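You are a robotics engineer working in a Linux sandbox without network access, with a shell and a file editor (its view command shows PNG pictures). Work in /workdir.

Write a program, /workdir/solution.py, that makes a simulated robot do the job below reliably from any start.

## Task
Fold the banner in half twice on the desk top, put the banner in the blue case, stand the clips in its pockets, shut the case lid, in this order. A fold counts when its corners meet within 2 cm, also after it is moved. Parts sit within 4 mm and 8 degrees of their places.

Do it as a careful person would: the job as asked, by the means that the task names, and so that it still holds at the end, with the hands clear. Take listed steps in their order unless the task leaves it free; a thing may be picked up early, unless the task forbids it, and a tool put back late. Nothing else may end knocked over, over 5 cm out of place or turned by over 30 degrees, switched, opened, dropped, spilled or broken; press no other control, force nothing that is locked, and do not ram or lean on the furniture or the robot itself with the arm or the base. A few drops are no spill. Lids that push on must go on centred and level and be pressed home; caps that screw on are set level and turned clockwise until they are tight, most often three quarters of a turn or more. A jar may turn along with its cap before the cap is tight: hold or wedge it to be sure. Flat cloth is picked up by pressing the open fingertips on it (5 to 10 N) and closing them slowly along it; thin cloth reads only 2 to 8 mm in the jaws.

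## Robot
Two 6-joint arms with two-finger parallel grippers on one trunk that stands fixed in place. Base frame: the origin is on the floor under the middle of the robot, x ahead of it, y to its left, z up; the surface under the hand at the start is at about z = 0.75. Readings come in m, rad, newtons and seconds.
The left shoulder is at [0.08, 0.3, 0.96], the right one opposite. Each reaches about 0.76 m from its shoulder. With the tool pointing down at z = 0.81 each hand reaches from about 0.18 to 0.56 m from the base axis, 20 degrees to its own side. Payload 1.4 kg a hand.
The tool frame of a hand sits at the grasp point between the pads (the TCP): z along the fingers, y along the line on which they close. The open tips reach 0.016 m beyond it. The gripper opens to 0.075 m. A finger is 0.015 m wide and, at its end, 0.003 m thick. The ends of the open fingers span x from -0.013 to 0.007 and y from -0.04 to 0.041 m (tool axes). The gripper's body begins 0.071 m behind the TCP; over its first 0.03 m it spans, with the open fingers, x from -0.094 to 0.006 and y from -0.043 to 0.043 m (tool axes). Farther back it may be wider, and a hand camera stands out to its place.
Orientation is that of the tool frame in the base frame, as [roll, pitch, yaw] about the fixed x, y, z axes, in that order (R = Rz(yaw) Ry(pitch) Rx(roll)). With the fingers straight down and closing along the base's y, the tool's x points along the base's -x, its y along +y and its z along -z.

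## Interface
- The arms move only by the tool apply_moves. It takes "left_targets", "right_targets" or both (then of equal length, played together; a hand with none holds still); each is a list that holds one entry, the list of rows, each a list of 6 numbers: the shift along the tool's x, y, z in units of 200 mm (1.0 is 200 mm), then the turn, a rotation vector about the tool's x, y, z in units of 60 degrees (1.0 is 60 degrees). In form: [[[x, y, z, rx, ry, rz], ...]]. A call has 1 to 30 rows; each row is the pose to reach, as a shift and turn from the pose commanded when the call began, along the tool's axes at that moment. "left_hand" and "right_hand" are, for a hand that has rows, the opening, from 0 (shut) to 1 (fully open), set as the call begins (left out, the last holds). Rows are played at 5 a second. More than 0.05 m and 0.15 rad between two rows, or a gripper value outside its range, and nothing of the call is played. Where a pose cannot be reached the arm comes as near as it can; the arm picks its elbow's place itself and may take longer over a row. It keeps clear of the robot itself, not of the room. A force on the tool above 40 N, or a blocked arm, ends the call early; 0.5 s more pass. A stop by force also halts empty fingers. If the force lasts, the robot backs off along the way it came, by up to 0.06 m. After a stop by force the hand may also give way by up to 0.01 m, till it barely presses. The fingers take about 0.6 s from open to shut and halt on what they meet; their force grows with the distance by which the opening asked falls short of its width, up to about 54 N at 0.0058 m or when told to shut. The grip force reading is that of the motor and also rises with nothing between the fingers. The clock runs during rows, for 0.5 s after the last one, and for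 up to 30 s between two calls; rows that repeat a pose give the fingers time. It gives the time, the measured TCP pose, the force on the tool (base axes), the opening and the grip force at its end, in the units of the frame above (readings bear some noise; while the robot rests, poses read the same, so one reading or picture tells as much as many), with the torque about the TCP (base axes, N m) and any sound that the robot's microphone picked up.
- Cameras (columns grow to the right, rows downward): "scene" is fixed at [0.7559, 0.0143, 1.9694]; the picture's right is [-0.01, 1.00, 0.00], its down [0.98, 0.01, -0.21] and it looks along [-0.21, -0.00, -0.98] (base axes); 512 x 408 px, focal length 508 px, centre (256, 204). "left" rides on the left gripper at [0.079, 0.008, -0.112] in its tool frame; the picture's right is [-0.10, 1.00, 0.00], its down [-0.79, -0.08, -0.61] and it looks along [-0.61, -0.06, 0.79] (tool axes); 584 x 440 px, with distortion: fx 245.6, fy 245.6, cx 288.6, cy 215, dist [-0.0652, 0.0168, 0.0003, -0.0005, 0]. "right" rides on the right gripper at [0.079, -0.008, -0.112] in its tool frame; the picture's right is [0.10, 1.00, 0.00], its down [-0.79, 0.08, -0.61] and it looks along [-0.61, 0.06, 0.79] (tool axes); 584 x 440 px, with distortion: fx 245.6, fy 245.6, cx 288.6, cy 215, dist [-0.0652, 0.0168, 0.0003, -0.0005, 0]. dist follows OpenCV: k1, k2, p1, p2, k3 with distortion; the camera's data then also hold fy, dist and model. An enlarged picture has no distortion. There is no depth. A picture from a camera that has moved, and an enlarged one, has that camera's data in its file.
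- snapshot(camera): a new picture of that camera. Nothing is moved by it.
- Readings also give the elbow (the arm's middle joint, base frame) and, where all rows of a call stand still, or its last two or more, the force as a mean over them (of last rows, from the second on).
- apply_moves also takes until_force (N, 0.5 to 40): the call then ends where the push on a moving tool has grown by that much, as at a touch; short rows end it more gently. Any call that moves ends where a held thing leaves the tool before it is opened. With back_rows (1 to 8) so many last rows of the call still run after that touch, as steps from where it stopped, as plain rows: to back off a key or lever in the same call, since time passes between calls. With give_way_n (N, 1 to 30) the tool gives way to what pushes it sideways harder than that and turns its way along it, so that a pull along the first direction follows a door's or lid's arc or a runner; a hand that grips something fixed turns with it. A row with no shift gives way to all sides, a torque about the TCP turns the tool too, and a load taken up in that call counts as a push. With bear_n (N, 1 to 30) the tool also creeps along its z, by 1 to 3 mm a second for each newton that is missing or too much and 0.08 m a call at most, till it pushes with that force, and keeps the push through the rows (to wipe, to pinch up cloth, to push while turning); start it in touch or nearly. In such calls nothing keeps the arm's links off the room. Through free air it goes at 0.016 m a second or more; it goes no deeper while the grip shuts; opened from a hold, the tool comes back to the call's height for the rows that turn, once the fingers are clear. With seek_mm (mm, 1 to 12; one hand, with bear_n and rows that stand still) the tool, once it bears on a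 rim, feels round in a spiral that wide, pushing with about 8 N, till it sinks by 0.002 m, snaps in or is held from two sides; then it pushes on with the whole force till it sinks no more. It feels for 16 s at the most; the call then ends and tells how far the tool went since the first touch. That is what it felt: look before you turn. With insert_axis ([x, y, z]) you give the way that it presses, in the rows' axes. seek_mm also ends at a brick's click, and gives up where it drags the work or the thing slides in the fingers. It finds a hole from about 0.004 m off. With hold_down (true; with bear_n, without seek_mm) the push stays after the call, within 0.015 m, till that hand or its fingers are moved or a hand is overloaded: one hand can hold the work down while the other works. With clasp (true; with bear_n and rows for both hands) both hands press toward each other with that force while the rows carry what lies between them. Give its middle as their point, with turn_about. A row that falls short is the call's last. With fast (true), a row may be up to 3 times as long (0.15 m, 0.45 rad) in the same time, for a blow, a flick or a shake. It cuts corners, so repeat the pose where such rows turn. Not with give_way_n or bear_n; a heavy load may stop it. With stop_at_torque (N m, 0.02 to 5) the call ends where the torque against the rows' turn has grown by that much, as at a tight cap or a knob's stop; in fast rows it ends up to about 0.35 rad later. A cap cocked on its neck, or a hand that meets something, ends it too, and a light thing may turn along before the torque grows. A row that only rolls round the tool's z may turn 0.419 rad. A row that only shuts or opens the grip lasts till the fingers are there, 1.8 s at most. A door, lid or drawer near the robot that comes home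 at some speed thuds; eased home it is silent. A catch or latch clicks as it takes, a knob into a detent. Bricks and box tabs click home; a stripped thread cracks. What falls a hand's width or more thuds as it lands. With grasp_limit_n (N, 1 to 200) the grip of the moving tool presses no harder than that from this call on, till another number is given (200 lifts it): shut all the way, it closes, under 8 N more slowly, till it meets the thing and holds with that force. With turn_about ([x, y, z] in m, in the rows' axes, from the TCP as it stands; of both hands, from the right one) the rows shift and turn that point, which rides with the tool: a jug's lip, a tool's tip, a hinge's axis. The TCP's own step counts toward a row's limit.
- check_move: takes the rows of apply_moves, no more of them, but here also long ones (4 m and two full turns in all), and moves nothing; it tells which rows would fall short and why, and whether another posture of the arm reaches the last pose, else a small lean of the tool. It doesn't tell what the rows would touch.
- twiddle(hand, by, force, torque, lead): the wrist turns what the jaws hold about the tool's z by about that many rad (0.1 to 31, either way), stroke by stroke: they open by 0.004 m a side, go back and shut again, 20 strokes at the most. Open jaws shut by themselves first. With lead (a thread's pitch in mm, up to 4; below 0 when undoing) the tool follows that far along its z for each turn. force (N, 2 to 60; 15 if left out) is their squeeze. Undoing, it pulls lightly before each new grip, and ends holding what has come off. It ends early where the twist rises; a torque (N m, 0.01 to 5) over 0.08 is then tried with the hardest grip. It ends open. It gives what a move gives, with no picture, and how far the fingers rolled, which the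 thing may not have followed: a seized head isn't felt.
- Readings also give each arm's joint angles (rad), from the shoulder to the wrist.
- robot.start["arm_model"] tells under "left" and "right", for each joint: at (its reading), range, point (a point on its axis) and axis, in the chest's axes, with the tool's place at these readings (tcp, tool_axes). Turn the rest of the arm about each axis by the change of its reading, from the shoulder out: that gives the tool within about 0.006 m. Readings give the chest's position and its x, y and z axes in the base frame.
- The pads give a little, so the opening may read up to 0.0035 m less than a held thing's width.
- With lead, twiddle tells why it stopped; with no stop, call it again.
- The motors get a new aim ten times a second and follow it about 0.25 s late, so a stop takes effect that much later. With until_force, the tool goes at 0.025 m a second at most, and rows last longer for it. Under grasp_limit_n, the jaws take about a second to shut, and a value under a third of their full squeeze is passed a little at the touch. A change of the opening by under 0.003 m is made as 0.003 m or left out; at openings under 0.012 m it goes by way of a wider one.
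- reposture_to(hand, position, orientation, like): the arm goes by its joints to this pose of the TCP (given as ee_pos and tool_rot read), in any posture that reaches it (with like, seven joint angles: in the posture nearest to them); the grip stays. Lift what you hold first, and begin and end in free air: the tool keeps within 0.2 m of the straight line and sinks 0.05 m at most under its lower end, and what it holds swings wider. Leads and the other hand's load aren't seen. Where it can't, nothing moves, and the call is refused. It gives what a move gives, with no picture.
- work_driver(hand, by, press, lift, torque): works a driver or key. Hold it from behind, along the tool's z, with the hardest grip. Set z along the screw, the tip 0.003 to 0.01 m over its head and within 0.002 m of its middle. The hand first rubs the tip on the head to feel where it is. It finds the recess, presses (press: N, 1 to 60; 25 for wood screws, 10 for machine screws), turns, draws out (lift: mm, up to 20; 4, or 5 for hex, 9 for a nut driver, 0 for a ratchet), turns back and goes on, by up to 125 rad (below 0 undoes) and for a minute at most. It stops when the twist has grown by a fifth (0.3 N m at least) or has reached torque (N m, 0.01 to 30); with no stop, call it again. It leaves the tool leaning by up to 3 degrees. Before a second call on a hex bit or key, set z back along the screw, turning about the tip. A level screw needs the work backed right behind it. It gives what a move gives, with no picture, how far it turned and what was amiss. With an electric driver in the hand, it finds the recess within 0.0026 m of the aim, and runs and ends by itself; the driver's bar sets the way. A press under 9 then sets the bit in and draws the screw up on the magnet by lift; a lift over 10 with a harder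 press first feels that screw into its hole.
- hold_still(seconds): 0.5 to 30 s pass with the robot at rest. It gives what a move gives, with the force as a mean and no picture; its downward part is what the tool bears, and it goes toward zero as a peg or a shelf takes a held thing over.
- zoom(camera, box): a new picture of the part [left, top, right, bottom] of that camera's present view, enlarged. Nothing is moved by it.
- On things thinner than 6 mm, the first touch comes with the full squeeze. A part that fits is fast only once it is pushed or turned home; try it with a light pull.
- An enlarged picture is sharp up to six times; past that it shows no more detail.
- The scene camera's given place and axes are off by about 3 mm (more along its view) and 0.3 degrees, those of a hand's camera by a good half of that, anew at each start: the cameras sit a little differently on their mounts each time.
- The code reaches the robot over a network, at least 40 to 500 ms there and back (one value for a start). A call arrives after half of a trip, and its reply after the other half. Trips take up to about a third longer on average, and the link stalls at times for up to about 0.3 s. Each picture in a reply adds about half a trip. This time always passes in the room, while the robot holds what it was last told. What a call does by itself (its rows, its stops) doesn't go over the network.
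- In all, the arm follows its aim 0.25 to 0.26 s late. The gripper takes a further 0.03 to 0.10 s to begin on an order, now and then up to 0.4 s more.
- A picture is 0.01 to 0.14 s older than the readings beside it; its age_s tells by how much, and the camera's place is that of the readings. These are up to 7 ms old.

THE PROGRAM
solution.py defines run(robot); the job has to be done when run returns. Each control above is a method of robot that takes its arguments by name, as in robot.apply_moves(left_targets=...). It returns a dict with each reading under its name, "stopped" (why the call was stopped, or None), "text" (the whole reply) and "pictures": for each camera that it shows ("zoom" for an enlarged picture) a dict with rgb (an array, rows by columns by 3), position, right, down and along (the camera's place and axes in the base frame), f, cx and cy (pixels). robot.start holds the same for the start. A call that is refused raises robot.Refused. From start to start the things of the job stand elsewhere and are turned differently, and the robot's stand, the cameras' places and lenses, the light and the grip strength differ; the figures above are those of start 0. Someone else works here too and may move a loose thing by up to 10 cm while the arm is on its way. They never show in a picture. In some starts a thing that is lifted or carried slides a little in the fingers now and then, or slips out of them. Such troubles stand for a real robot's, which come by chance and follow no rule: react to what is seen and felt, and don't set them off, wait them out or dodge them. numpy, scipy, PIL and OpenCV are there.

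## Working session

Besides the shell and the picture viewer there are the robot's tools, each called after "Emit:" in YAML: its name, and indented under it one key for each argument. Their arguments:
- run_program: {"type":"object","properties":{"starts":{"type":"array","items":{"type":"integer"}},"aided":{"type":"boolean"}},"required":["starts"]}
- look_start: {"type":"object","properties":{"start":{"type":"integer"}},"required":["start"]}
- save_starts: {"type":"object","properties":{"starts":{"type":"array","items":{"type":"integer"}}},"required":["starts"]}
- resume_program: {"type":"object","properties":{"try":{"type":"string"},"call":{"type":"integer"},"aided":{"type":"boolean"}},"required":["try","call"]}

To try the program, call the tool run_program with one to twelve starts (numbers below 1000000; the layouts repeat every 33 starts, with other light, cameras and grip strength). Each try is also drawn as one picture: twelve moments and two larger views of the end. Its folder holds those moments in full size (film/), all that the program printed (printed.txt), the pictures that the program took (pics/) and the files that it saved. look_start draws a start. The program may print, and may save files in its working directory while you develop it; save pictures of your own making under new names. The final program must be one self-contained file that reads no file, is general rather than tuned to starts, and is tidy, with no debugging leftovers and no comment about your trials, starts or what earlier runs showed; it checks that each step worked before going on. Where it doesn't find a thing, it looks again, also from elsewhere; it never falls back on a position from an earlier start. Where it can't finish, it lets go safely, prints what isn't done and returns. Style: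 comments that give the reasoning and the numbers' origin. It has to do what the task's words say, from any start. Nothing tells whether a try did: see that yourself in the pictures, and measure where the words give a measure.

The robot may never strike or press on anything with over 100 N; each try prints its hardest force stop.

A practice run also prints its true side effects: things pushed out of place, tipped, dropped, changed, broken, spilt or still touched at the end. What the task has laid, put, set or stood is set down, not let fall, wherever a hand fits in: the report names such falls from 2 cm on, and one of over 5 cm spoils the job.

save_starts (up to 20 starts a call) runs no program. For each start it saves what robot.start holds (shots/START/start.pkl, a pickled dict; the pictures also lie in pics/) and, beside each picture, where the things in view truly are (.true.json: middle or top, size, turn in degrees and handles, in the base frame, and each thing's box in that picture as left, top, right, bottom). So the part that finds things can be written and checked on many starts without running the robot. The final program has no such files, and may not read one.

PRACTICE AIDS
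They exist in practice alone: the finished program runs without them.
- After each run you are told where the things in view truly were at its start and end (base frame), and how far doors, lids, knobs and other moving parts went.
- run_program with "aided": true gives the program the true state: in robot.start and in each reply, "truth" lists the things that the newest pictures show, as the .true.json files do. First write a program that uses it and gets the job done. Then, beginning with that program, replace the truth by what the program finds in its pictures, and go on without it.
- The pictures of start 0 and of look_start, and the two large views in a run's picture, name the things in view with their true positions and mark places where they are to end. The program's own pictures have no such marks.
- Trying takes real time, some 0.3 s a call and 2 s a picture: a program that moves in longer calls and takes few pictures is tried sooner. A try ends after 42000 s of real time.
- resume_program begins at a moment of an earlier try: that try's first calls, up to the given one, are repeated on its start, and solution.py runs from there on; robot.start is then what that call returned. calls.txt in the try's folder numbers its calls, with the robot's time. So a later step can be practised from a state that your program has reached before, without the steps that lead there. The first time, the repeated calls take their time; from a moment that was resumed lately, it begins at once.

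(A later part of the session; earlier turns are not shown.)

```bash
cd /workdir; cat src/00*.py src/10_motion.py
```

```text
import re
from contextlib import suppress
from copy import copy
from functools import lru_cache
from itertools import chain, islice, product

import numpy as np
import cv2
from scipy import ndimage
from scipy.optimize import least_squares
from scipy.spatial.transform import Rotation

# ---------------------------------------------------------------------------------------------
# Geometry of the arms
# ---------------------------------------------------------------------------------------------

HANDS = ("left", "right")
SIDE = {"left": 1.0, "right": -1.0}
OTHER = {"left": "right", "right": "left"}
DESK_Z = 0.75
TIP = 0.016  # the fingertips reach this far beyond the TCP
FULL_GAP = 0.075
ROW_TIME, LONGEST_ROW = 0.2, 0.125
UP = np.array([0.0, 0.0, 1.0])
POINTING_DOWN = np.diag([-1.0, 1.0, -1.0])

# Link sizes and joint ranges, read off robot.start["arm_model"].
ARM_ROOT = {hand: np.array([0.06, 0.3 * SIDE[hand]]) for hand in HANDS}
SHOULDER_OUT, SHOULDER_Z = 0.02, 0.96
UPPER_ARM, FOREARM, WRIST_LINK, ELBOW_ZERO = 0.264, 0.2523, 0.074, 0.240
WRIST_TO_TCP = np.array([0.0437, 0.0, 0.1664])
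JOINT_LOW = np.array([-2.58, -1.536, 0.30, -1.536, -1.536, -2.059])
JOINT_HIGH = np.array([2.58, 2.059, 3.054, 1.536, 1.536, 2.059])
# Where there is a choice the elbow is kept bent: stretched, its friction can read as a force of 40 N on the tool.
ELBOW_BENT = 0.58
MOST_TWIST = 1.92  # of the hand's yaw from the arm's own direction: the last joint's range, less a margin
# Friction stops each joint short of its command; this is four fifths of that angle, so as not to overshoot.
JOINT_DRAG = np.radians([0.25, 1.0, 0.8, 0.6, 0.35, 0.6])
# Spheres (x, y, z, radius in the tool's axes) round wrist, gripper, fingers and camera, sized from pictures.
HAND_SPHERES = np.array([[-0.044, 0, -0.166, 0.045], [-0.044, 0, -0.115, 0.052], [-0.04, 0.035, -0.07, 0.035],
                         [-0.04, -0.035, -0.07, 0.035], [-0.02, 0.035, -0.03, 0.022], [-0.02, -0.035, -0.03, 0.022],
                         [-0.003, 0.025, 0.004, 0.012], [-0.003, -0.025, 0.004, 0.012], [0.035, 0, -0.125, 0.022],
                         [0.079, 0, -0.112, 0.025]])
# The robot refuses poses that it reckons too near to itself; these margins cover how its reckoning differs from the spheres.
ARM_ROOM, TRUNK_ROOM = 0.02, 0.015
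# Reasons for a stop that a sticking joint can also set off.
FALSE_ALARMS = ("arm was blocked", "fell short")


class Trouble(Exception):
    """A step failed in a way that the program cannot mend."""


def unit(v):
    return np.asarray(v, float) / (np.linalg.norm(v) + 1e-12)


def norm(v):
    return float(np.linalg.norm(v))


def wrap(angle, period=2 * np.pi):
    return (angle + period / 2) % period - period / 2


def bearing(v):
    return float(np.arctan2(v[1], v[0]))


def heading(angle):
    return np.array([np.cos(angle), np.sin(angle)])


def across(v):
    """The plane vector v turned a quarter turn to the left."""
    return np.array([-v[1], v[0]])


def at(xy, height):
    """The point this high above the desk."""
    return np.array([xy[0], xy[1], DESK_Z + height])


def turn(rotvec):
    return cv2.Rodrigues(np.asarray(rotvec, float))[0]


def yawed(yaw):
    return turn(UP * yaw)


def turn_between(a, b):
    """Rotation vector, in base axes, that takes orientation a to b."""
    return Rotation.from_matrix(b @ a.T).as_rotvec()


def tool(yaw, tilt=0.0, toward=None):
    """Fingers down, closing across the direction yaw, then swung out by tilt toward a bearing."""
    toward = yaw if toward is None else toward
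    axis = np.array([np.sin(toward), -np.cos(toward), 0.0])
    return turn(axis * tilt) @ turn(UP * yaw) @ POINTING_DOWN


def outward(hand, point):
    """The bearing of a point as seen from the arm's first joint."""
    return bearing(np.asarray(point)[:2] - ARM_ROOT[hand])


def joints_for(hand, position, axes):
    """Inverse kinematics: the six joint angles, and by how far (m) the pose is beyond the stretched arm."""
    wrist = position - axes @ WRIST_TO_TCP
    swing = outward(hand, wrist)
    local = turn(-UP * swing) @ axes
    sideways = np.arcsin(np.clip(local[1, 2], -1, 1))
    pitch = np.arctan2(local[0, 2], local[2, 2]) % (2 * np.pi)
    roll = bearing(((turn([0, pitch, 0]) @ turn([-sideways, 0, 0])).T @ local)[:, 0])
    out = norm(wrist[:2] - ARM_ROOT[hand]) - SHOULDER_OUT - WRIST_LINK * np.sin(pitch)
    up = wrist[2] - SHOULDER_Z - WRIST_LINK * np.cos(pitch)
    span = np.hypot(out, up)
    bend = np.arccos(np.clip((span**2 - UPPER_ARM**2 - FOREARM**2) / (2 * UPPER_ARM * FOREARM), -1, 1))
    shoulder = np.arctan2(out, up) - np.arctan2(FOREARM * np.sin(bend), UPPER_ARM + FOREARM * np.cos(bend))
    elbow = bend + ELBOW_ZERO
    joints = np.array([swing, shoulder, elbow, wrap(pitch - shoulder - elbow), sideways, roll])
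    return joints, max(0.0, span - UPPER_ARM - FOREARM)


def pose_for(hand, joints):
    """Forward kinematics."""
    swing, shoulder, elbow, wrist, sideways, roll = joints
    slopes = np.array([shoulder, shoulder + elbow - ELBOW_ZERO, shoulder + elbow + wrist])
    links = np.array([UPPER_ARM, FOREARM, WRIST_LINK])
    centre = np.append(ARM_ROOT[hand] + heading(swing) * (SHOULDER_OUT + links @ np.sin(slopes)),
                       SHOULDER_Z + links @ np.cos(slopes))
    axes = turn(UP * swing) @ turn([0, slopes[2], 0]) @ turn([-sideways, 0, 0]) @ turn(UP * roll)
    return centre + axes @ WRIST_TO_TCP, axes


def jacobian(hand, joints):
    """Shift and turn of the tool (rows) for each joint (columns)."""
    position, axes = pose_for(hand, joints)
    nudged = [pose_for(hand, joints + 1e-5 * step) for step in np.eye(6)]
    return np.array([np.append(p - position, turn_between(axes, r)) for p, r in nudged]).T / 1e-5


def joint_room(hand, position, axes, elbow=ELBOW_BENT):
    """How far (rad) the joint nearest to a limit stays from it at this pose; below 0 if out of reach."""
    joints, beyond = joints_for(hand, position, axes)
    return float(min(*(joints - JOINT_LOW), *(JOINT_HIGH - joints), joints[2] - elbow)) - 10 * beyond


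def blend(a, b, share):
    return a[0] + (b[0] - a[0]) * share, turn(turn_between(a[1], b[1]) * share) @ a[1]


def stride(a, b):
    """The distance between two poses; as in a row's limits, 3 rad count as a metre."""
    return max(norm(b[0] - a[0]), norm(turn_between(a[1], b[1])) / 3)


def within_reach(hand, pose, elbow=0.0):
    """The pose, with the fingers swung outward as far as it takes to keep the joints off their limits."""
    point, axes = pose
    pivot = np.append(-across(heading(outward(hand, point))), 0)
    best, most = pose, -np.inf
    for tilt in np.arange(0, 1.2, 0.03):
        leaning = turn(pivot * tilt) @ axes
        room = joint_room(hand, point, leaning, elbow)
        if room > 0.05:
            return point, leaning
        if room > most + 0.01:
            best, most = (point, leaning), room
    return best


def swung(hand, a, b, share):
    """A pose between a and b on an arc round the arm's root, on which no joint turns the long way round."""
    polar = [np.array([outward(hand, p), norm(p[:2] - ARM_ROOT[hand]), p[2]]) for p, _ in (a, b)]
    swing, radius, z = polar[0] + share * (polar[1] - polar[0])
    joints = [joints_for(hand, *pose)[0] for pose in (a, b)]
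    axes = pose_for(hand, joints[0] + share * (joints[1] - joints[0]))[1]
    return np.append(ARM_ROOT[hand] + radius * heading(swing), z), axes


def arm_spheres(hand, pose):
    """Middles and radii of spheres that hold the arm from the middle of the upper arm on."""
    point, axes = pose
    swing, shoulder, elbow, wrist = joints_for(hand, point, axes)[0][:4]

    def along(slope):
        return np.append(np.sin(slope) * heading(swing), np.cos(slope))

    joint = np.append(ARM_ROOT[hand] + SHOULDER_OUT * heading(swing), SHOULDER_Z) + UPPER_ARM * along(shoulder)
    forearm = joint + np.outer(np.linspace(0, FOREARM, 5), along(shoulder + elbow - ELBOW_ZERO))
    motor = point - axes @ WRIST_TO_TCP + 0.055 * along(shoulder + elbow + wrist - np.pi / 2)
    middles = np.vstack([forearm, motor, point + HAND_SPHERES[:, :3] @ axes.T, joint - 0.1 * along(shoulder)])
    return middles, np.concatenate([[0.071] + [0.05] * 4, [0.042], HAND_SPHERES[:, 3], [0.045]])


def between_spheres(some, others):
    return float((np.linalg.norm(some[0][:, None] - others[0], axis=-1) - some[1][:, None] - others[1]).min())


def between_arms(poses):
    """How far the two arms stay from each other."""
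    return between_spheres(*(arm_spheres(hand, poses[hand]) for hand in HANDS))


def off_trunk(hand, pose):
    """How far the hand stays from the beam that carries the arms, whose size is that which check_move keeps off."""
    middles, radii = arm_spheres(hand, pose)
    return float((np.linalg.norm(np.maximum(np.abs(middles) - [0.166, 0.44, 0.871], 0), axis=1) - radii).min())


def off_desk(hand, pose):
    """How far the gripper's body and the camera stay above the desk."""
    middles, radii = arm_spheres(hand, pose)
    return float((middles[:, 2] - radii)[radii >= 0.025].min() - DESK_Z)


def yaw_of(axes):
    """The yaw that tool() was given, for a tool that leans by less than a quarter turn."""
    lean = np.cross(axes[:, 2], -UP)
    return bearing(turn(unit(lean) * np.arccos(np.clip(-axes[2, 2], -1, 1))) @ -axes[:, 0])


def upright(hand, point, yaw=None, room=0.15):
    """The pose at a point with the fingers as near to vertical as the reach allows."""
    point, out = np.array(point, float), outward(hand, point)
    yaw = out if yaw is None else out + np.clip(wrap(yaw - out), -1.8, 1.8)
    poses = [(point, tool(yaw, tilt, out)) for tilt in np.arange(0, 1.6, 0.04)]
    rooms = [min(joint_room(hand, *pose), room) for pose in poses]
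    return poses[int(np.argmax(rooms))]


def fingertips(pose):
    return pose[0] + TIP * pose[1][:, 2]


def fingertips_at(hand, point, axes):
    """The pose with the fingertips at a point, its axes turned and swung outward no more than the joints require."""
    out = outward(hand, point)
    twist = wrap(yaw_of(axes) - out)
    axes = yawed(np.clip(twist, -MOST_TWIST, MOST_TWIST) - twist) @ axes
    best, most = None, -np.inf
    for tilt in np.arange(0, 1.6, 0.04):
        leaning = turn(np.append(-across(heading(out)), 0) * tilt) @ axes
        pose = point - TIP * leaning[:, 2], leaning
        room = joint_room(hand, *pose)
        if room > 0.11:
            return pose
        if room > most + 0.01:
            best, most = pose, room
    return best


def both_at(places, axes):
    """Poses for both hands' fingertips at these places, leaning apart as far as the arms need room."""
    pivot = np.append(across(unit((places["left"] - places["right"])[:2])), 0)
    best, most = None, -np.inf
    for lean in np.arange(0, 0.71, 0.1):
        poses = {hand: fingertips_at(hand, places[hand], turn(pivot * lean * SIDE[hand]) @ axes[hand]) for hand in HANDS}
        room = between_arms(poses)
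        if room > ARM_ROOM:
            return poses
        if room > most:
            best, most = poses, room
    return best


class Arms:
    """Moves the hands to true poses in the base frame, making up for the joints' zero errors and friction."""

    def __init__(self, robot):
        self.robot = robot
        self.state = robot.start
        self.zero_error = {hand: np.zeros(6) for hand in HANDS}
        self.sent, self.aim, self.lead = {}, {}, {}
        self.clicks, self.adrift = 0, set()
        for hand in HANDS:
            self.take_reading_as_aim(hand)

    def reading(self, hand):
        axes = Rotation.from_euler("xyz", self.state[hand + "_tool_rot"]).as_matrix()
        return np.array(self.state[hand + "_ee_pos"]), axes

    def joints(self, hand):
        return joints_for(hand, *self.reading(hand))[0] + self.zero_error[hand]

    def pose(self, hand):
        return pose_for(hand, self.joints(hand))

    def gap(self, hand):
        return self.state[hand + "_finger_gap"]

    def set_zero_error(self, hand, zero_error):
        self.aim[hand] = pose_for(hand, joints_for(hand, *self.aim[hand])[0] + zero_error - self.zero_error[hand])
        self.zero_error[hand] = zero_error

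    def take_reading_as_aim(self, hand):
        self.sent[hand], self.aim[hand], self.lead[hand] = self.reading(hand), self.pose(hand), np.zeros(6)

    def regain(self, hand):
        """Rows count from the commanded pose, which is only roughly known after a stop: this sets it anew, in free air."""
        if hand in self.adrift:
            point, axes = self.sent[hand]
            with suppress(self.robot.Refused):
                self.state = self.robot.reposture_to(hand=hand, position=point.tolist(), like=list(self.state[hand + "_joint angles"]),
                                                     orientation=Rotation.from_matrix(axes).as_euler("xyz").tolist())
                self.adrift.remove(hand)

    def _commands(self, hand, poses):
        """The poses to ask for: each joint's command leads by its drag in the direction in which it moves."""
        commands, before = [], joints_for(hand, *self.aim[hand])[0]
        for pose in poses:
            joints, lead = joints_for(hand, *pose)[0], self.lead[hand]
            self.lead[hand] = np.clip(lead + 3 * (joints - before), np.minimum(lead, -JOINT_DRAG), np.maximum(lead, JOINT_DRAG))
            commands.append(pose_for(hand, np.clip(joints + self.lead[hand] - self.zero_error[hand], JOINT_LOW, JOINT_HIGH)))
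            before = joints
        return commands

    def _play(self, rows, gaps=None, **options):
        """One call of apply_moves. Returns why it ended early, if it did."""
        commands = {hand: self._commands(hand, poses) for hand, poses in rows.items()}
        for hand, poses in commands.items():
            origin, axes = self.sent[hand]
            options[hand + "_targets"] = [[
                (axes.T @ (p - origin) / 0.2).tolist() + (axes.T @ turn_between(axes, r) / (np.pi / 3)).tolist()
                for p, r in poses]]
            if max(map(stride, [self.sent[hand]] + poses, poses)) > 0.049:
                options["fast"] = True
        for hand, gap in (gaps or {}).items():
            options[hand + "_hand"] = float(np.clip(gap / FULL_GAP, 0, 1))
        self.state = self.robot.apply_moves(**options)
        self.clicks += "click" in self.state["text"]
        stopped = self.state["stopped"]
        short = re.search(r"out of reach.*?row (\d+)", self.state["text"])
        if short and not stopped:
            stopped = f"fell short in row {short[1]}"
        for hand in HANDS if stopped else ():
            # A stop also makes an idle hand's present place its command.
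            self.take_reading_as_aim(hand)
            self.adrift.add(hand)
        for hand in () if stopped else rows:
            self.sent[hand], self.aim[hand] = commands[hand][-1], rows[hand][-1]
        return stopped

    def follow(self, paths, speed=0.2, gaps=None, wait=0, **options):
        """Move the hands in step through their waypoints; speed is in m/s, or a list with one for each leg."""
        legs = len(next(iter(paths.values())))
        rows = {hand: [] for hand in paths}
        for leg, pace in enumerate(np.broadcast_to(speed, legs)):
            ends = {hand: (path[leg - 1] if leg else self.aim[hand], path[leg]) for hand, path in paths.items()}
            count = max(1, int(np.ceil(max(stride(*pair) for pair in ends.values()) / (ROW_TIME * pace))))
            shares = np.arange(1, count + 1) / count
            if leg == legs - 1 and pace > 0.15:
                shares = np.insert(shares, -1, 1 - 0.25 / count)  # a gentle stop, as the wrist trails
            for hand, pair in ends.items():
                rows[hand] += [within_reach(hand, blend(*pair, share)) for share in shares]
        return self.play(rows, gaps, wait, **options)

    def play(self, rows, gaps=None, wait=0, despite=FALSE_ALARMS, **options):
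        """Any number of rows; a hand that has fewer waits for the other. A stop for a reason in despite is passed over once."""
        count = max(map(len, rows.values())) + wait
        steps = {hand: [self.aim[hand]] for hand in rows}
        for index in range(count):
            ends = {hand: (steps[hand][-1], poses[min(index, len(poses) - 1)]) for hand, poses in rows.items()}
            parts = 1 + int(max(stride(*pair) for pair in ends.values()) / LONGEST_ROW)
            for hand, pair in ends.items():
                steps[hand] += [blend(*pair, part / parts) for part in range(1, parts + 1)]
        for first in range(1, len(next(iter(steps.values()))), 30):
            stopped = self._play({hand: poses[first:first + 30] for hand, poses in steps.items()}, gaps, **options)
            row = re.search(r"in row (\d+)", stopped or "")
            if row and any(reason in stopped for reason in despite):
                rest = {hand: poses[min(first + int(row[1]), len(poses)) - 1:] for hand, poses in steps.items()}
                return self.play(rest, gaps, despite=(), **options)
            if stopped:
                return stopped
        return None

    def go(self, hand, *waypoints, gap=None, **options):
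        return self.follow({hand: list(waypoints)}, gaps=None if gap is None else {hand: gap}, **options)

    def grip(self, gaps, **options):
        return self.play({hand: [self.aim[hand]] for hand in gaps}, gaps, **options)

    def settle(self, hands, tolerance=0.001, tries=4):
        """Nudge the joints' commands till the hands, which must be free of contact, rest at their aims."""
        for _ in range(tries):
            off = [hand for hand in hands if stride(self.pose(hand), self.aim[hand]) > tolerance]
            if not off:
                return
            for hand in off:
                miss = joints_for(hand, *self.aim[hand])[0] - self.joints(hand)
                way = np.sign(miss)
                # A joint sticks till its command is a whole drag ahead; what it already has of that counts.
                lead = way * np.maximum(way * (self.lead[hand] + miss), 0.8 * JOINT_DRAG)
                self.lead[hand] = np.where(np.abs(miss) > 0.001, lead, self.lead[hand])
            self.play({hand: [self.aim[hand]] for hand in off})cat: 'src/00*.py': No such file or directory
```

```bash
cd /workdir; cat src/20_pictures.py src/25_fitting.py src/27_models.py src/30_bannerview.py
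```

```text
# ---------------------------------------------------------------------------------------------
# Pictures
# ---------------------------------------------------------------------------------------------


class Camera:
    """A picture together with the place that it was taken from."""

    def __init__(self, picture):
        self.rgb = np.asarray(picture["rgb"])
        self.position = np.array(picture["position"], float)
        self.axes = np.array([picture["right"], picture["down"], picture["along"]], float).T
        self.focal = np.array([picture["f"], picture.get("fy", picture["f"])], float)
        # The given centre counts from the picture's corner, the pixel indices from a pixel's middle.
        self.centre = np.array([picture["cx"], picture["cy"]], float) - 0.5
        self.lens = np.array(picture.get("dist", np.zeros(5)), float)

    def moved(self, change, pivot):
        """This camera shifted by change[:3] and turned about the pivot by change[3:]."""
        camera, spin = copy(self), turn(change[3:])
        camera.position, camera.axes = pivot + spin @ (self.position - pivot) + change[:3], spin @ self.axes
        return camera

    def pixels(self, points):
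        local = (np.asarray(points) - self.position) @ self.axes
        depth = np.maximum(local[..., 2], 1e-3)
        x, y = np.clip(local[..., 0] / depth, -3, 3), np.clip(local[..., 1] / depth, -3, 3)
        k1, k2, p1, p2, k3 = self.lens
        r2 = x * x + y * y
        radial = 1 + r2 * (k1 + r2 * (k2 + r2 * k3))
        bent = np.stack([x * radial + 2 * p1 * x * y + p2 * (r2 + 2 * x * x),
                         y * radial + p1 * (r2 + 2 * y * y) + 2 * p2 * x * y], -1)
        return bent * self.focal + self.centre

    def rays(self, pixels):
        flat = ((np.asarray(pixels, float) - self.centre) / self.focal).reshape(-1, 1, 2)
        straight = cv2.undistortPoints(flat, np.eye(3), self.lens).reshape(-1, 2)
        return np.column_stack([straight, np.ones(len(straight))]) @ self.axes.T

    def on_plane(self, pixels, height):
        rays = self.rays(pixels)
        reach = (DESK_Z + height - self.position[2]) / np.minimum(rays[:, 2], -1e-3)
        return (self.position + rays * reach[:, None])[:, :2]

    def sample(self, image, points, outside=0):
        """The values of an image of this camera where the points (an array of rows and columns) show."""
        where = self.pixels(points).astype(np.float32)
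        return cv2.remap(image, where[..., 0], where[..., 1], cv2.INTER_LINEAR, borderValue=(outside,) * 4)


def tints(rgb):
    """Logarithmic red-to-green and blue-to-green ratios, which shadows leave alone, and the brightness."""
    logs = np.log(cv2.GaussianBlur(rgb.astype(np.float32), (0, 0), 0.6) + 6)
    return logs[..., 0] - logs[..., 1], logs[..., 2] - logs[..., 1], logs.mean(-1)


def purpleness(rgb):
    """About 0.55 on the banner's ground, 0.15 on its print and near 0 on desk, robot, case and clips."""
    red, blue, _ = tints(rgb)
    return np.where(blue > -0.05, 0.55 * blue + 0.83 * red, np.minimum(0.55 * blue + 0.83 * red, 0)).astype(np.float32)


def blueness(rgb):
    """1 on the case, about a half on the banner and 0 on the desk, grey things and clips."""
    red, blue, _ = tints(rgb)
    return np.clip((blue - red - 0.1) / 0.7, 0, 1)


def orangeness(rgb):
    """1 on the clips and 0 on the desk, whose red tints were measured as over 0.4 and under 0.19; 0 on the banner."""
    red, blue, _ = tints(rgb)
    return np.clip((red - 0.14) / 0.3, 0, 1) * np.clip((0.05 - blue) / 0.25, 0, 1)


def disc(radius):
    return cv2.getStructuringElement(cv2.MORPH_ELLIPSE, (2 * radius + 1, 2 * radius + 1))


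def covered(rgb):
    """The pixels of banner and clips, and those next to them."""
    return cv2.dilate(((purpleness(rgb) > 0.3) | (orangeness(rgb) > 0.5)).astype(np.uint8), disc(3)) > 0


def fill_hull(mask, pixels):
    cv2.fillConvexPoly(mask, cv2.convexHull(np.clip(pixels, -4000, 4000).round().astype(np.int32)), 1)


def box_corners(low, high):
    return np.array(list(product(*zip(low, high))))


class Chart:
    """A level rectangle over the desk as a grid of cells: rows run along x, columns along y."""

    def __init__(self, low, high, height=0.0, cell=0.001):
        self.low, self.cell = np.array(low, float), cell
        x, y = (np.arange(low[k], high[k], cell) for k in (0, 1))
        self.points = np.stack([*np.meshgrid(x, y, indexing="ij"), np.full((len(x), len(y)), DESK_Z + height)], -1)

    def read(self, image, places):
        """An image's values at places on the desk."""
        cells = (np.asarray(places) - self.low) / self.cell
        return ndimage.map_coordinates(image, np.moveaxis(cells, -1, 0), order=1)

    def outline(self, mask):
        """The longest outline in a mask, counterclockwise on the desk."""
        contours, _ = cv2.findContours(mask.astype(np.uint8), cv2.RETR_EXTERNAL, cv2.CHAIN_APPROX_NONE)
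        line = self.low + max(contours, key=len)[:, 0, ::-1] * self.cell
        return line if cv2.contourArea(line.astype(np.float32), True) > 0 else line[::-1]
# ---------------------------------------------------------------------------------------------
# Fitting box models to pictures
# ---------------------------------------------------------------------------------------------


class Solid:
    """A thing made of boxes, each either in the thing's colour (paint 1) or not (paint 0)."""

    def __init__(self, middles, axes, halves, paints, counts):
        self.middles, self.axes, self.halves, self.paints, self.counts = middles, axes, halves, paints, counts

    @classmethod
    def of(cls, boxes, spacing):
        """From (low corner, high corner, paint) triples; edges are sampled about every spacing metres."""
        low, high, paints = (np.array(column, float) for column in zip(*boxes))
        halves = (high - low) / 2
        counts = np.round(2 * halves / spacing).astype(int)
        return cls((low + high) / 2, np.tile(np.eye(3), (len(boxes), 1, 1)), halves, paints, counts)

    def placed(self, origin, axes):
        return Solid(origin + self.middles @ axes.T, axes @ self.axes, self.halves, self.paints, self.counts)

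    def as_screen(self):
        """This solid as something that only hides others."""
        return Solid(self.middles, self.axes, self.halves, 0 * self.paints, 0 * self.counts)

    def __add__(self, other):
        return Solid(*(np.concatenate([mine, theirs]) for mine, theirs in zip(vars(self).values(), vars(other).values())))

    def edges(self):
        """Points along all edges, and the edges' directions."""
        box, along, spots = edge_pattern(self.counts.tobytes())
        points = self.middles[box] + np.einsum("nij,nj->ni", self.axes[box], spots * self.halves[box])
        return points, self.axes[box, :, along]

    def trace(self, origin, rays):
        """The paint that each ray meets first, and after how many ray lengths."""
        starts = np.einsum("bi,bij->bj", origin - self.middles, self.axes)
        paint, depth = np.zeros(len(rays)), np.full(len(rays), np.inf)
        for start, axes, half, own in zip(starts, self.axes, self.halves, self.paints):
            slowness = 1 / (rays @ axes + 1e-12)
            middle, spread = -start * slowness, half * np.abs(slowness)
            enter, leave = (middle - spread).max(1), (middle + spread).min(1)
            hit = (enter < leave) & (enter > 0) & (enter < depth)
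            paint[hit], depth[hit] = own, enter[hit]
        return paint, depth


@lru_cache(maxsize=None)
def edge_pattern(counts):
    """For each sample on the edges of boxes: its box, the axis of its edge and its place in half sizes."""
    rows = []
    for box, count in enumerate(np.frombuffer(counts, int).reshape(-1, 3)):
        for along, first, second in product(range(3), (-1, 1), (-1, 1)):
            for share in (np.arange(count[along]) + 0.5) / max(count[along], 1):
                rows.append([box, along, *np.roll([2 * share - 1, first, second], along)])
    rows = np.array(rows)
    return rows[:, 0].astype(int), rows[:, 1].astype(int), rows[:, 2:]


def look_up(image, pixels):
    pixels = pixels.astype(np.float32)
    return cv2.remap(image, pixels[..., 0], pixels[..., 1], cv2.INTER_CUBIC, borderMode=cv2.BORDER_REPLICATE)


class EdgeMatch:
    """Where the colour edges of a solid show in a picture, searched across the places where they are expected."""

    def __init__(self, solid, camera, colour, reach, hidden=None):
        points, directions = solid.edges()
        pixels = camera.pixels(points)
        normals = camera.pixels(points + 1e-3 * directions) - pixels
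        normals = normals[:, ::-1] * [-1, 1] / (np.linalg.norm(normals, axis=1, keepdims=True) + 1e-9)
        inside = ((pixels > 3) & (pixels < np.array(colour.shape[::-1]) - 4)).all(1)
        inside &= (points - camera.position) @ camera.axes[:, 2] > 0.03
        if hidden is not None:
            inside &= look_up(hidden.astype(np.float32), pixels[None])[0] < 0.5
        index = np.flatnonzero(inside)
        index = index[solid.trace(camera.position, points[index] - camera.position)[1] > 0.998]
        self.index, self.expected = index[:0], 0
        if len(index) == 0:
            return
        sides = [solid.trace(camera.position, camera.rays(pixels[index] + step * normals[index]))[0] for step in (0.2, -0.2)]
        rise = sides[0] - sides[1]
        index, normals = index[rise != 0], (normals[index] * rise[:, None])[rise != 0]
        self.expected = len(index)
        if len(index) == 0:
            return
        # Of the steps toward the thing's colour, the nearest clear one is taken.
        steps = np.arange(-reach - 1.5, reach + 1.6, 0.5)
        profile = look_up(colour, pixels[index, None] + steps[None, :, None] * normals[:, None])
        gain, steps = profile[:, 6:] - profile[:, :-6], steps[3:-3]
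        best = (gain * (1 - 0.5 * np.abs(steps) / reach)).argmax(1)
        spots = pixels[index] + steps[best, None] * normals
        # Blur mixes the two sides' colours linearly, so their shares give the edge to a fraction of a pixel.
        steps = np.arange(-2.5, 2.6, 0.5)
        mix = look_up(camera.rgb.astype(np.float32), spots[:, None] + steps[None, :, None] * normals[:, None])
        contrast = mix[:, -1] - mix[:, 0]
        share = np.einsum("nsc,nc->ns", mix - mix[:, :1], contrast) / ((contrast**2).sum(1, keepdims=True) + 1)
        spots += (2.5 - 0.5 * (np.clip(share, 0, 1).sum(1) - 0.5))[:, None] * normals
        clear = gain[np.arange(len(best)), best] > 0.35
        if hidden is not None:
            clear &= look_up(hidden.astype(np.float32), spots[None])[0] < 0.5
        self.index, self.spots, self.normals = index[clear], spots[clear], normals[clear]

    def misfit(self, points, camera):
        if len(self.index) == 0:
            return np.zeros(0)
        return ((camera.pixels(points[self.index]) - self.spots) * self.normals).sum(1)


def fit_edges(build, guess, spread, colour, reaches, hidden=None):
    """Adjust numbers till the (solid, camera) pair that build makes of them fits the edges in the picture.

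    spread tells how far off each guess may be. Returns the numbers, their covariance,
    and the share of the expected edges that were found in their place.
    """
    guess, spread = np.array(guess, float), np.array(spread, float)
    change = np.zeros(len(guess))

    def misfit(change):
        solid, camera = build(guess + change * spread)
        return match.misfit(solid.edges()[0], camera)

    for reach in reaches:
        match = EdgeMatch(*build(guess + change * spread), colour, reach, hidden)
        best = least_squares(lambda c: np.append(misfit(c), 0.5 * c), change, bounds=(-5, 5),
                             loss="cauchy", f_scale=max(0.5, reach / 5), max_nfev=10)
        change = best.x
    # Neighbouring edge points err alike, so each counts as if it were off by two pixels.
    covariance = np.linalg.inv(best.jac.T @ best.jac / 2**2 + np.eye(len(guess))) * np.outer(spread, spread)
    return guess + change * spread, covariance, (np.abs(misfit(change)) < 1.5).sum() / max(match.expected, 12)
# ---------------------------------------------------------------------------------------------
# The case and the clips
# ---------------------------------------------------------------------------------------------

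# The case's own frame lies on the desk under its middle, with x toward the hinge.
# The sizes were measured by fitting these boxes to pictures from many sides.
CASE_HALF, CASE_INSIDE, CASE_RIM, CASE_FLOOR = 0.1277, 0.125, 0.044, 0.004
FRAME_TOP, DIVIDER_X = 0.015, (-0.0675, -0.0625)
BAY_X = (DIVIDER_X[1] + CASE_INSIDE) / 2  # the middle of the banner's part of the case
POCKET_X, POCKET_YS, POCKET_HALF = -0.0962, (-0.09, -0.03, 0.03, 0.09), (0.0137, 0.0212)
HINGE = np.array([0.131, 0.0, 0.046])
LID_OPEN, LID_LENGTH = np.radians(105), 0.258
TAB_END, TAB_HALF = 0.28, 0.03
CLIP_HALF, CLIP_HEIGHT, CLIP_WALL = (0.02, 0.0125), 0.03, 0.004


def case_body():
    """Floor, divider, walls, rounded corners and the grey frame. The pockets' edges show at the frame's top."""
    outer, inner, end, foot = CASE_HALF, CASE_INSIDE, 0.122, 0.004
    boxes = [([-inner, -inner, 0.003], [inner, inner, CASE_FLOOR], 1),
             ([DIVIDER_X[0], -inner, foot], [DIVIDER_X[1], inner, FRAME_TOP + 0.002], 1)]
    for near, far in ((-outer, -inner), (inner, outer)):
        boxes += [([near, -end, foot], [far, end, CASE_RIM], 1), ([-end, near, foot], [end, far, CASE_RIM], 1)]
    for x, y in product((-0.124, 0.124), repeat=2):
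        boxes.append(([x - 0.0022, y - 0.0022, foot], [x + 0.0022, y + 0.0022, CASE_RIM], 1))
    front, back = POCKET_X - POCKET_HALF[0], POCKET_X + POCKET_HALF[0]
    for near, far in ((-inner, front), (back, DIVIDER_X[0])):
        boxes.append(([near, -inner, CASE_FLOOR], [far, inner, FRAME_TOP], 0))
    cuts = [-inner] + [y + side * POCKET_HALF[1] for y in POCKET_YS for side in (-1, 1)] + [inner]
    boxes += [([front, cuts[k], CASE_FLOOR], [back, cuts[k + 1], FRAME_TOP], k % 2) for k in range(len(cuts) - 1)]
    return Solid.of(boxes, 0.007)


CASE_BODY = case_body()
# The lid as it lies when shut, seen from the hinge.
CASE_LID = Solid.of([([-LID_LENGTH, -0.1272, -0.002], [-0.001, 0.1272, 0.002], 1)], 0.007)


class Case:
    """Where the case stands and how far its lid is open."""

    def __init__(self, x, y, yaw, lid=LID_OPEN):
        self.place, self.yaw, self.lid = np.array([x, y]), yaw, lid

    def point(self, local):
        return at(self.place, 0) + np.asarray(local) @ yawed(self.yaw).T

    def local(self, points):
        return (np.asarray(points) - at(self.place, 0)) @ yawed(self.yaw)

    def solid(self):
        return (CASE_BODY + CASE_LID.placed(HINGE, turn([0, self.lid, 0]))).placed(at(self.place, 0), yawed(self.yaw))

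    def on_lid(self, radius, y=0.0, above=0.0):
        """The point of the lid this far from the hinge."""
        return self.point(HINGE + turn([0, self.lid, 0]) @ [-radius, y, above])

    def clearance(self, hand, pose, walls=True):
        """How far the arm stays from the lid, and from the case's body."""
        middles, radii = arm_spheres(hand, pose)
        local = self.local(middles)
        from_hinge = (local - HINGE) @ turn([0, self.lid, 0])
        beyond = [np.abs(from_hinge + [TAB_END / 2, 0, 0]) - [TAB_END / 2, CASE_HALF, 0.004]]
        if walls:
            beyond.append(np.abs(local) - [CASE_HALF, CASE_HALF, CASE_RIM])
        return float((np.linalg.norm(np.maximum(beyond, 0), axis=-1) - radii).min())


# A clip is a channel that is open upward and at its ends; its frame lies under its middle, x along it.
CLIP = Solid.of([([-CLIP_HALF[0], near, 0], [CLIP_HALF[0], far, top], 1) for near, far, top in (
    (-CLIP_HALF[1], CLIP_WALL - CLIP_HALF[1], CLIP_HEIGHT), (CLIP_HALF[1] - CLIP_WALL, CLIP_HALF[1], CLIP_HEIGHT),
    (CLIP_WALL - CLIP_HALF[1], CLIP_HALF[1] - CLIP_WALL, CLIP_WALL))], 0.003)
# ---------------------------------------------------------------------------------------------
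# Seeing the banner
# ---------------------------------------------------------------------------------------------

LONG, SHORT = 0.42, 0.297  # the banner's sides, measured where it lay flat


class Tip:
    """A pointed place of the banner's outline, with the two edges that leave it."""

    def __init__(self, place, edges, index=0):
        self.place, self.edges, self.index = place, edges, index
        self.inward = unit(edges[0] + edges[1])
        self.angle = float(np.arccos(np.clip(edges[0] @ edges[1], -1, 1)))
        self.lack = 0.0  # by how much the cloth falls short of it

    @classmethod
    def square(cls, place, inward):
        return cls(place, [heading(bearing(inward) + side * np.pi / 4) for side in (-1, 1)])

    @classmethod
    def side(cls, place, inward):
        """A place on a straight edge."""
        tip = cls(place, [-across(inward), across(inward)])
        tip.inward = inward
        return tip


class BannerView:
    """The banner's outline on the desk and the tips of that outline, from one picture."""

    def __init__(self, camera, low, high, height=0.002):
        self.camera = camera
        self.chart = chart = Chart(low, high, height)
        self.tint = camera.sample(np.where(camera.hidden, 0, purpleness(camera.rgb)), chart.points)
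        self.hidden = cv2.dilate(camera.sample(camera.hidden.astype(np.uint8), chart.points, 1), disc(4))
        self.hidden[[0, 1, -2, -1]] = self.hidden[:, [0, 1, -2, -1]] = 1
        ground = cv2.morphologyEx((self.tint > 0.3).astype(np.uint8), cv2.MORPH_OPEN, disc(1))
        # The print is too pale to tell from the floor by itself, but it is never far from the ground colour.
        mask = ground | (cv2.morphologyEx(ground, cv2.MORPH_CLOSE, disc(11)) & (self.tint > 0.06))
        labels, count = ndimage.label(ndimage.binary_fill_holes(cv2.morphologyEx(mask, cv2.MORPH_CLOSE, disc(2))))
        sizes = np.bincount(labels.ravel(), minlength=2)[1:]
        self.mask = labels == 1 + sizes.argmax()
        self.area = sizes.max() * chart.cell**2
        self.found = self.area > 4e-4
        self.tips, self.line = [], np.zeros((0, 2))
        if self.found:
            self.middle = chart.points[self.mask][:, :2].mean(0)
            self.line = self._even(chart.outline(self.mask))
            self.seen = chart.read(self.hidden, self.line) == 0
            self.tips = self._find_tips()

    @staticmethod
    def _even(line):
        """The outline smoothed and with one point for each millimetre."""
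        line = ndimage.gaussian_filter1d(line, 1.5, axis=0, mode="wrap")
        line = np.vstack([line, line[:1]])
        run = np.append(0, np.cumsum(np.linalg.norm(np.diff(line, axis=0), axis=1)))
        steps = np.arange(0, run[-1], 0.001)
        return np.column_stack([np.interp(steps, run, line[:, k]) for k in (0, 1)])

    def _find_tips(self):
        line = self.line
        ahead, behind = np.roll(line, -18, 0) - line, np.roll(line, 18, 0) - line
        opening = (np.arctan2(behind[:, 1], behind[:, 0]) - np.arctan2(ahead[:, 1], ahead[:, 0])) % (2 * np.pi)
        sharpest = (opening == ndimage.minimum_filter1d(opening, 31, mode="wrap")) & (opening < np.radians(140))
        return [self._tip_at(index) for index in np.flatnonzero(sharpest & self.seen)]

    def _tip_at(self, index):
        sides = [self.line[(index + sign * np.arange(5, 26)) % len(self.line)] for sign in (1, -1)]
        edges = [unit(side[10:].mean(0) - side[:10].mean(0)) for side in sides]
        tip = Tip(self.line[index], edges, index)
        if tip.angle > np.radians(150):
            tip.inward = across(unit(edges[0] - edges[1]))
        return tip

    def tip_toward(self, direction):
        """The place of the outline that sticks out farthest in a direction."""
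        index = int(np.argmax(self.line @ direction))
        return min([tip for tip in self.tips if norm(tip.place - self.line[index]) < 0.012] or [self._tip_at(index)],
                   key=lambda tip: tip.angle)

    def straight(self, index, steps):
        """A point of the line that fits the outline these steps on from an index, and its direction."""
        part = self.line[(index + steps) % len(self.line)]
        way = np.linalg.svd(part - part.mean(0), full_matrices=False)[2][0]
        return part.mean(0), way * np.sign(way @ (part[-1] - part[0]))

    def corner_toward(self, direction):
        """The corner farthest in a direction, placed where its two edges would meet even if it is turned in."""
        corner = self.tip_toward(direction)
        for _ in range(2):
            (first, onward), (second, back) = (self.straight(corner.index, sign * np.arange(28, 86)) for sign in (1, -1))
            if abs(onward @ back) < 0.9:
                place = first + onward * np.linalg.solve(np.column_stack([onward, -back]), second - first)[0]
                gaps = np.linalg.norm(self.line - place, axis=1)
                corner = Tip(place, [onward, back], int(gaps.argmin()))
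                corner.lack = max(0.0, -cv2.pointPolygonTest(self.line.astype(np.float32), tuple(map(float, place)), True))
        return corner

    def along_edge(self, corner, sign, distance):
        """The place on the outline that far from a corner, counterclockwise if the sign is 1."""
        order = (corner.index + sign * np.arange(len(self.line))) % len(self.line)
        index = order[np.argmax(np.linalg.norm(self.line[order] - corner.place, axis=1) >= distance)]
        return Tip.side(self.line[index], across(self.straight(index, np.arange(-22, 41) * sign)[1] * sign))

    def printed(self, lane, aheads, lefts):
        """The share of the banner that shows print in this part of a lane."""
        local = lane.local(self.chart.points[..., :2] - lane.origin)
        part = (cv2.erode(self.mask.astype(np.uint8), disc(4)) > 0) & (self.hidden == 0)
        for axis, (low, high) in enumerate((aheads, lefts)):
            part &= (low < local[..., axis]) & (local[..., axis] < high)
        return (self.tint[part] < 0.3).sum() / (part.sum() + 100)


class Lane:
    """A strip of the desk along which the banner is drawn out; its trailing edge comes to rest at the origin."""

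    def __init__(self, origin, slant, cost=0.0):
        self.origin, self.slant, self.cost = np.array(origin), slant, cost
        self.ahead, self.left = heading(slant), across(heading(slant))

    @classmethod
    def behind(cls, tips):
        """The lane that starts at an end of the banner, given as its left and right tip."""
        return cls((tips[0].place + tips[1].place) / 2, bearing(tips[0].place - tips[1].place) - np.pi / 2)

    def point(self, ahead, left=0.0):
        return self.origin + ahead * self.ahead + left * self.left

    def local(self, way):
        return np.stack([way @ self.ahead, way @ self.left], -1)

    def sides(self, ahead, width):
        """The places that far ahead on the left and the right edge of a cloth in the lane."""
        return [Tip.side(self.point(ahead, side * width / 2), -side * self.left) for side in (1, -1)]

    def ends(self, depth, left=0.0):
        """The places on the far and the near edge of a cloth in the lane."""
        return [Tip.side(self.point(depth, left), -self.ahead), Tip.side(self.point(0, left), self.ahead)]


class Sheet(Lane):
    """The banner as a lane of about the given slant that starts between its two near corners.

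    Where a hand hides its far edge, a place on that edge is given.
    """

    def __init__(self, view, slant, far=None):
        way = Lane([0, 0], slant)
        self.view, self.near = view, [view.corner_toward(0.8 * side * way.left - way.ahead) for side in (1, -1)]
        lane = Lane.behind(self.near)
        super().__init__(lane.origin, lane.slant)
        self.width = norm(self.near[0].place - self.near[1].place)
        local = self.local(view.line - self.origin)
        self.extent = np.ptp(local, axis=0)
        # The depth in each of five strips, which a layer that sticks out adds to.
        strips = [local[abs(local[:, 1] - share * self.width) < 0.06 * self.width, 0] for share in (0.4, 0.2, 0, -0.2, -0.4)]
        self.depths = np.array([(strip.max() if far is None else self.local(far - self.origin)[0]) - strip.min() if len(strip) else 0.0
                                for strip in strips])
        self.depth = float(np.median(self.depths))
        log('sheet', mm(self.origin), round(self.slant, 2), 'w', mm(self.width), 'd', mm(self.depths), 'ext', mm(self.extent), 'corners', [(mm(c.lack), round(np.degrees(c.angle))) for c in self.near], 'A', round(view.area, 3))

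    def is_neat(self, width, depth, doubt=0.0):
        """Whether its outline is that of a good fold of this size, if its depth is in doubt by so much.

        Layers that are 2 cm apart add as much to the width, or half as much to the depth; a rounded crease takes some off.
        """
        return (width - 0.014 < self.width and self.extent[1] < width + 0.016 and max(corner.lack for corner in self.near) < 0.013
                and depth - 0.022 - doubt < self.depths.min() and self.depths.max() < depth + 0.008 + doubt)

    def on_sides(self, distance):
        """The places on the left and the right edge that far from the near corners."""
        return [self.view.along_edge(corner, sign, distance) for corner, sign in zip(self.near, (-1, 1))]
```

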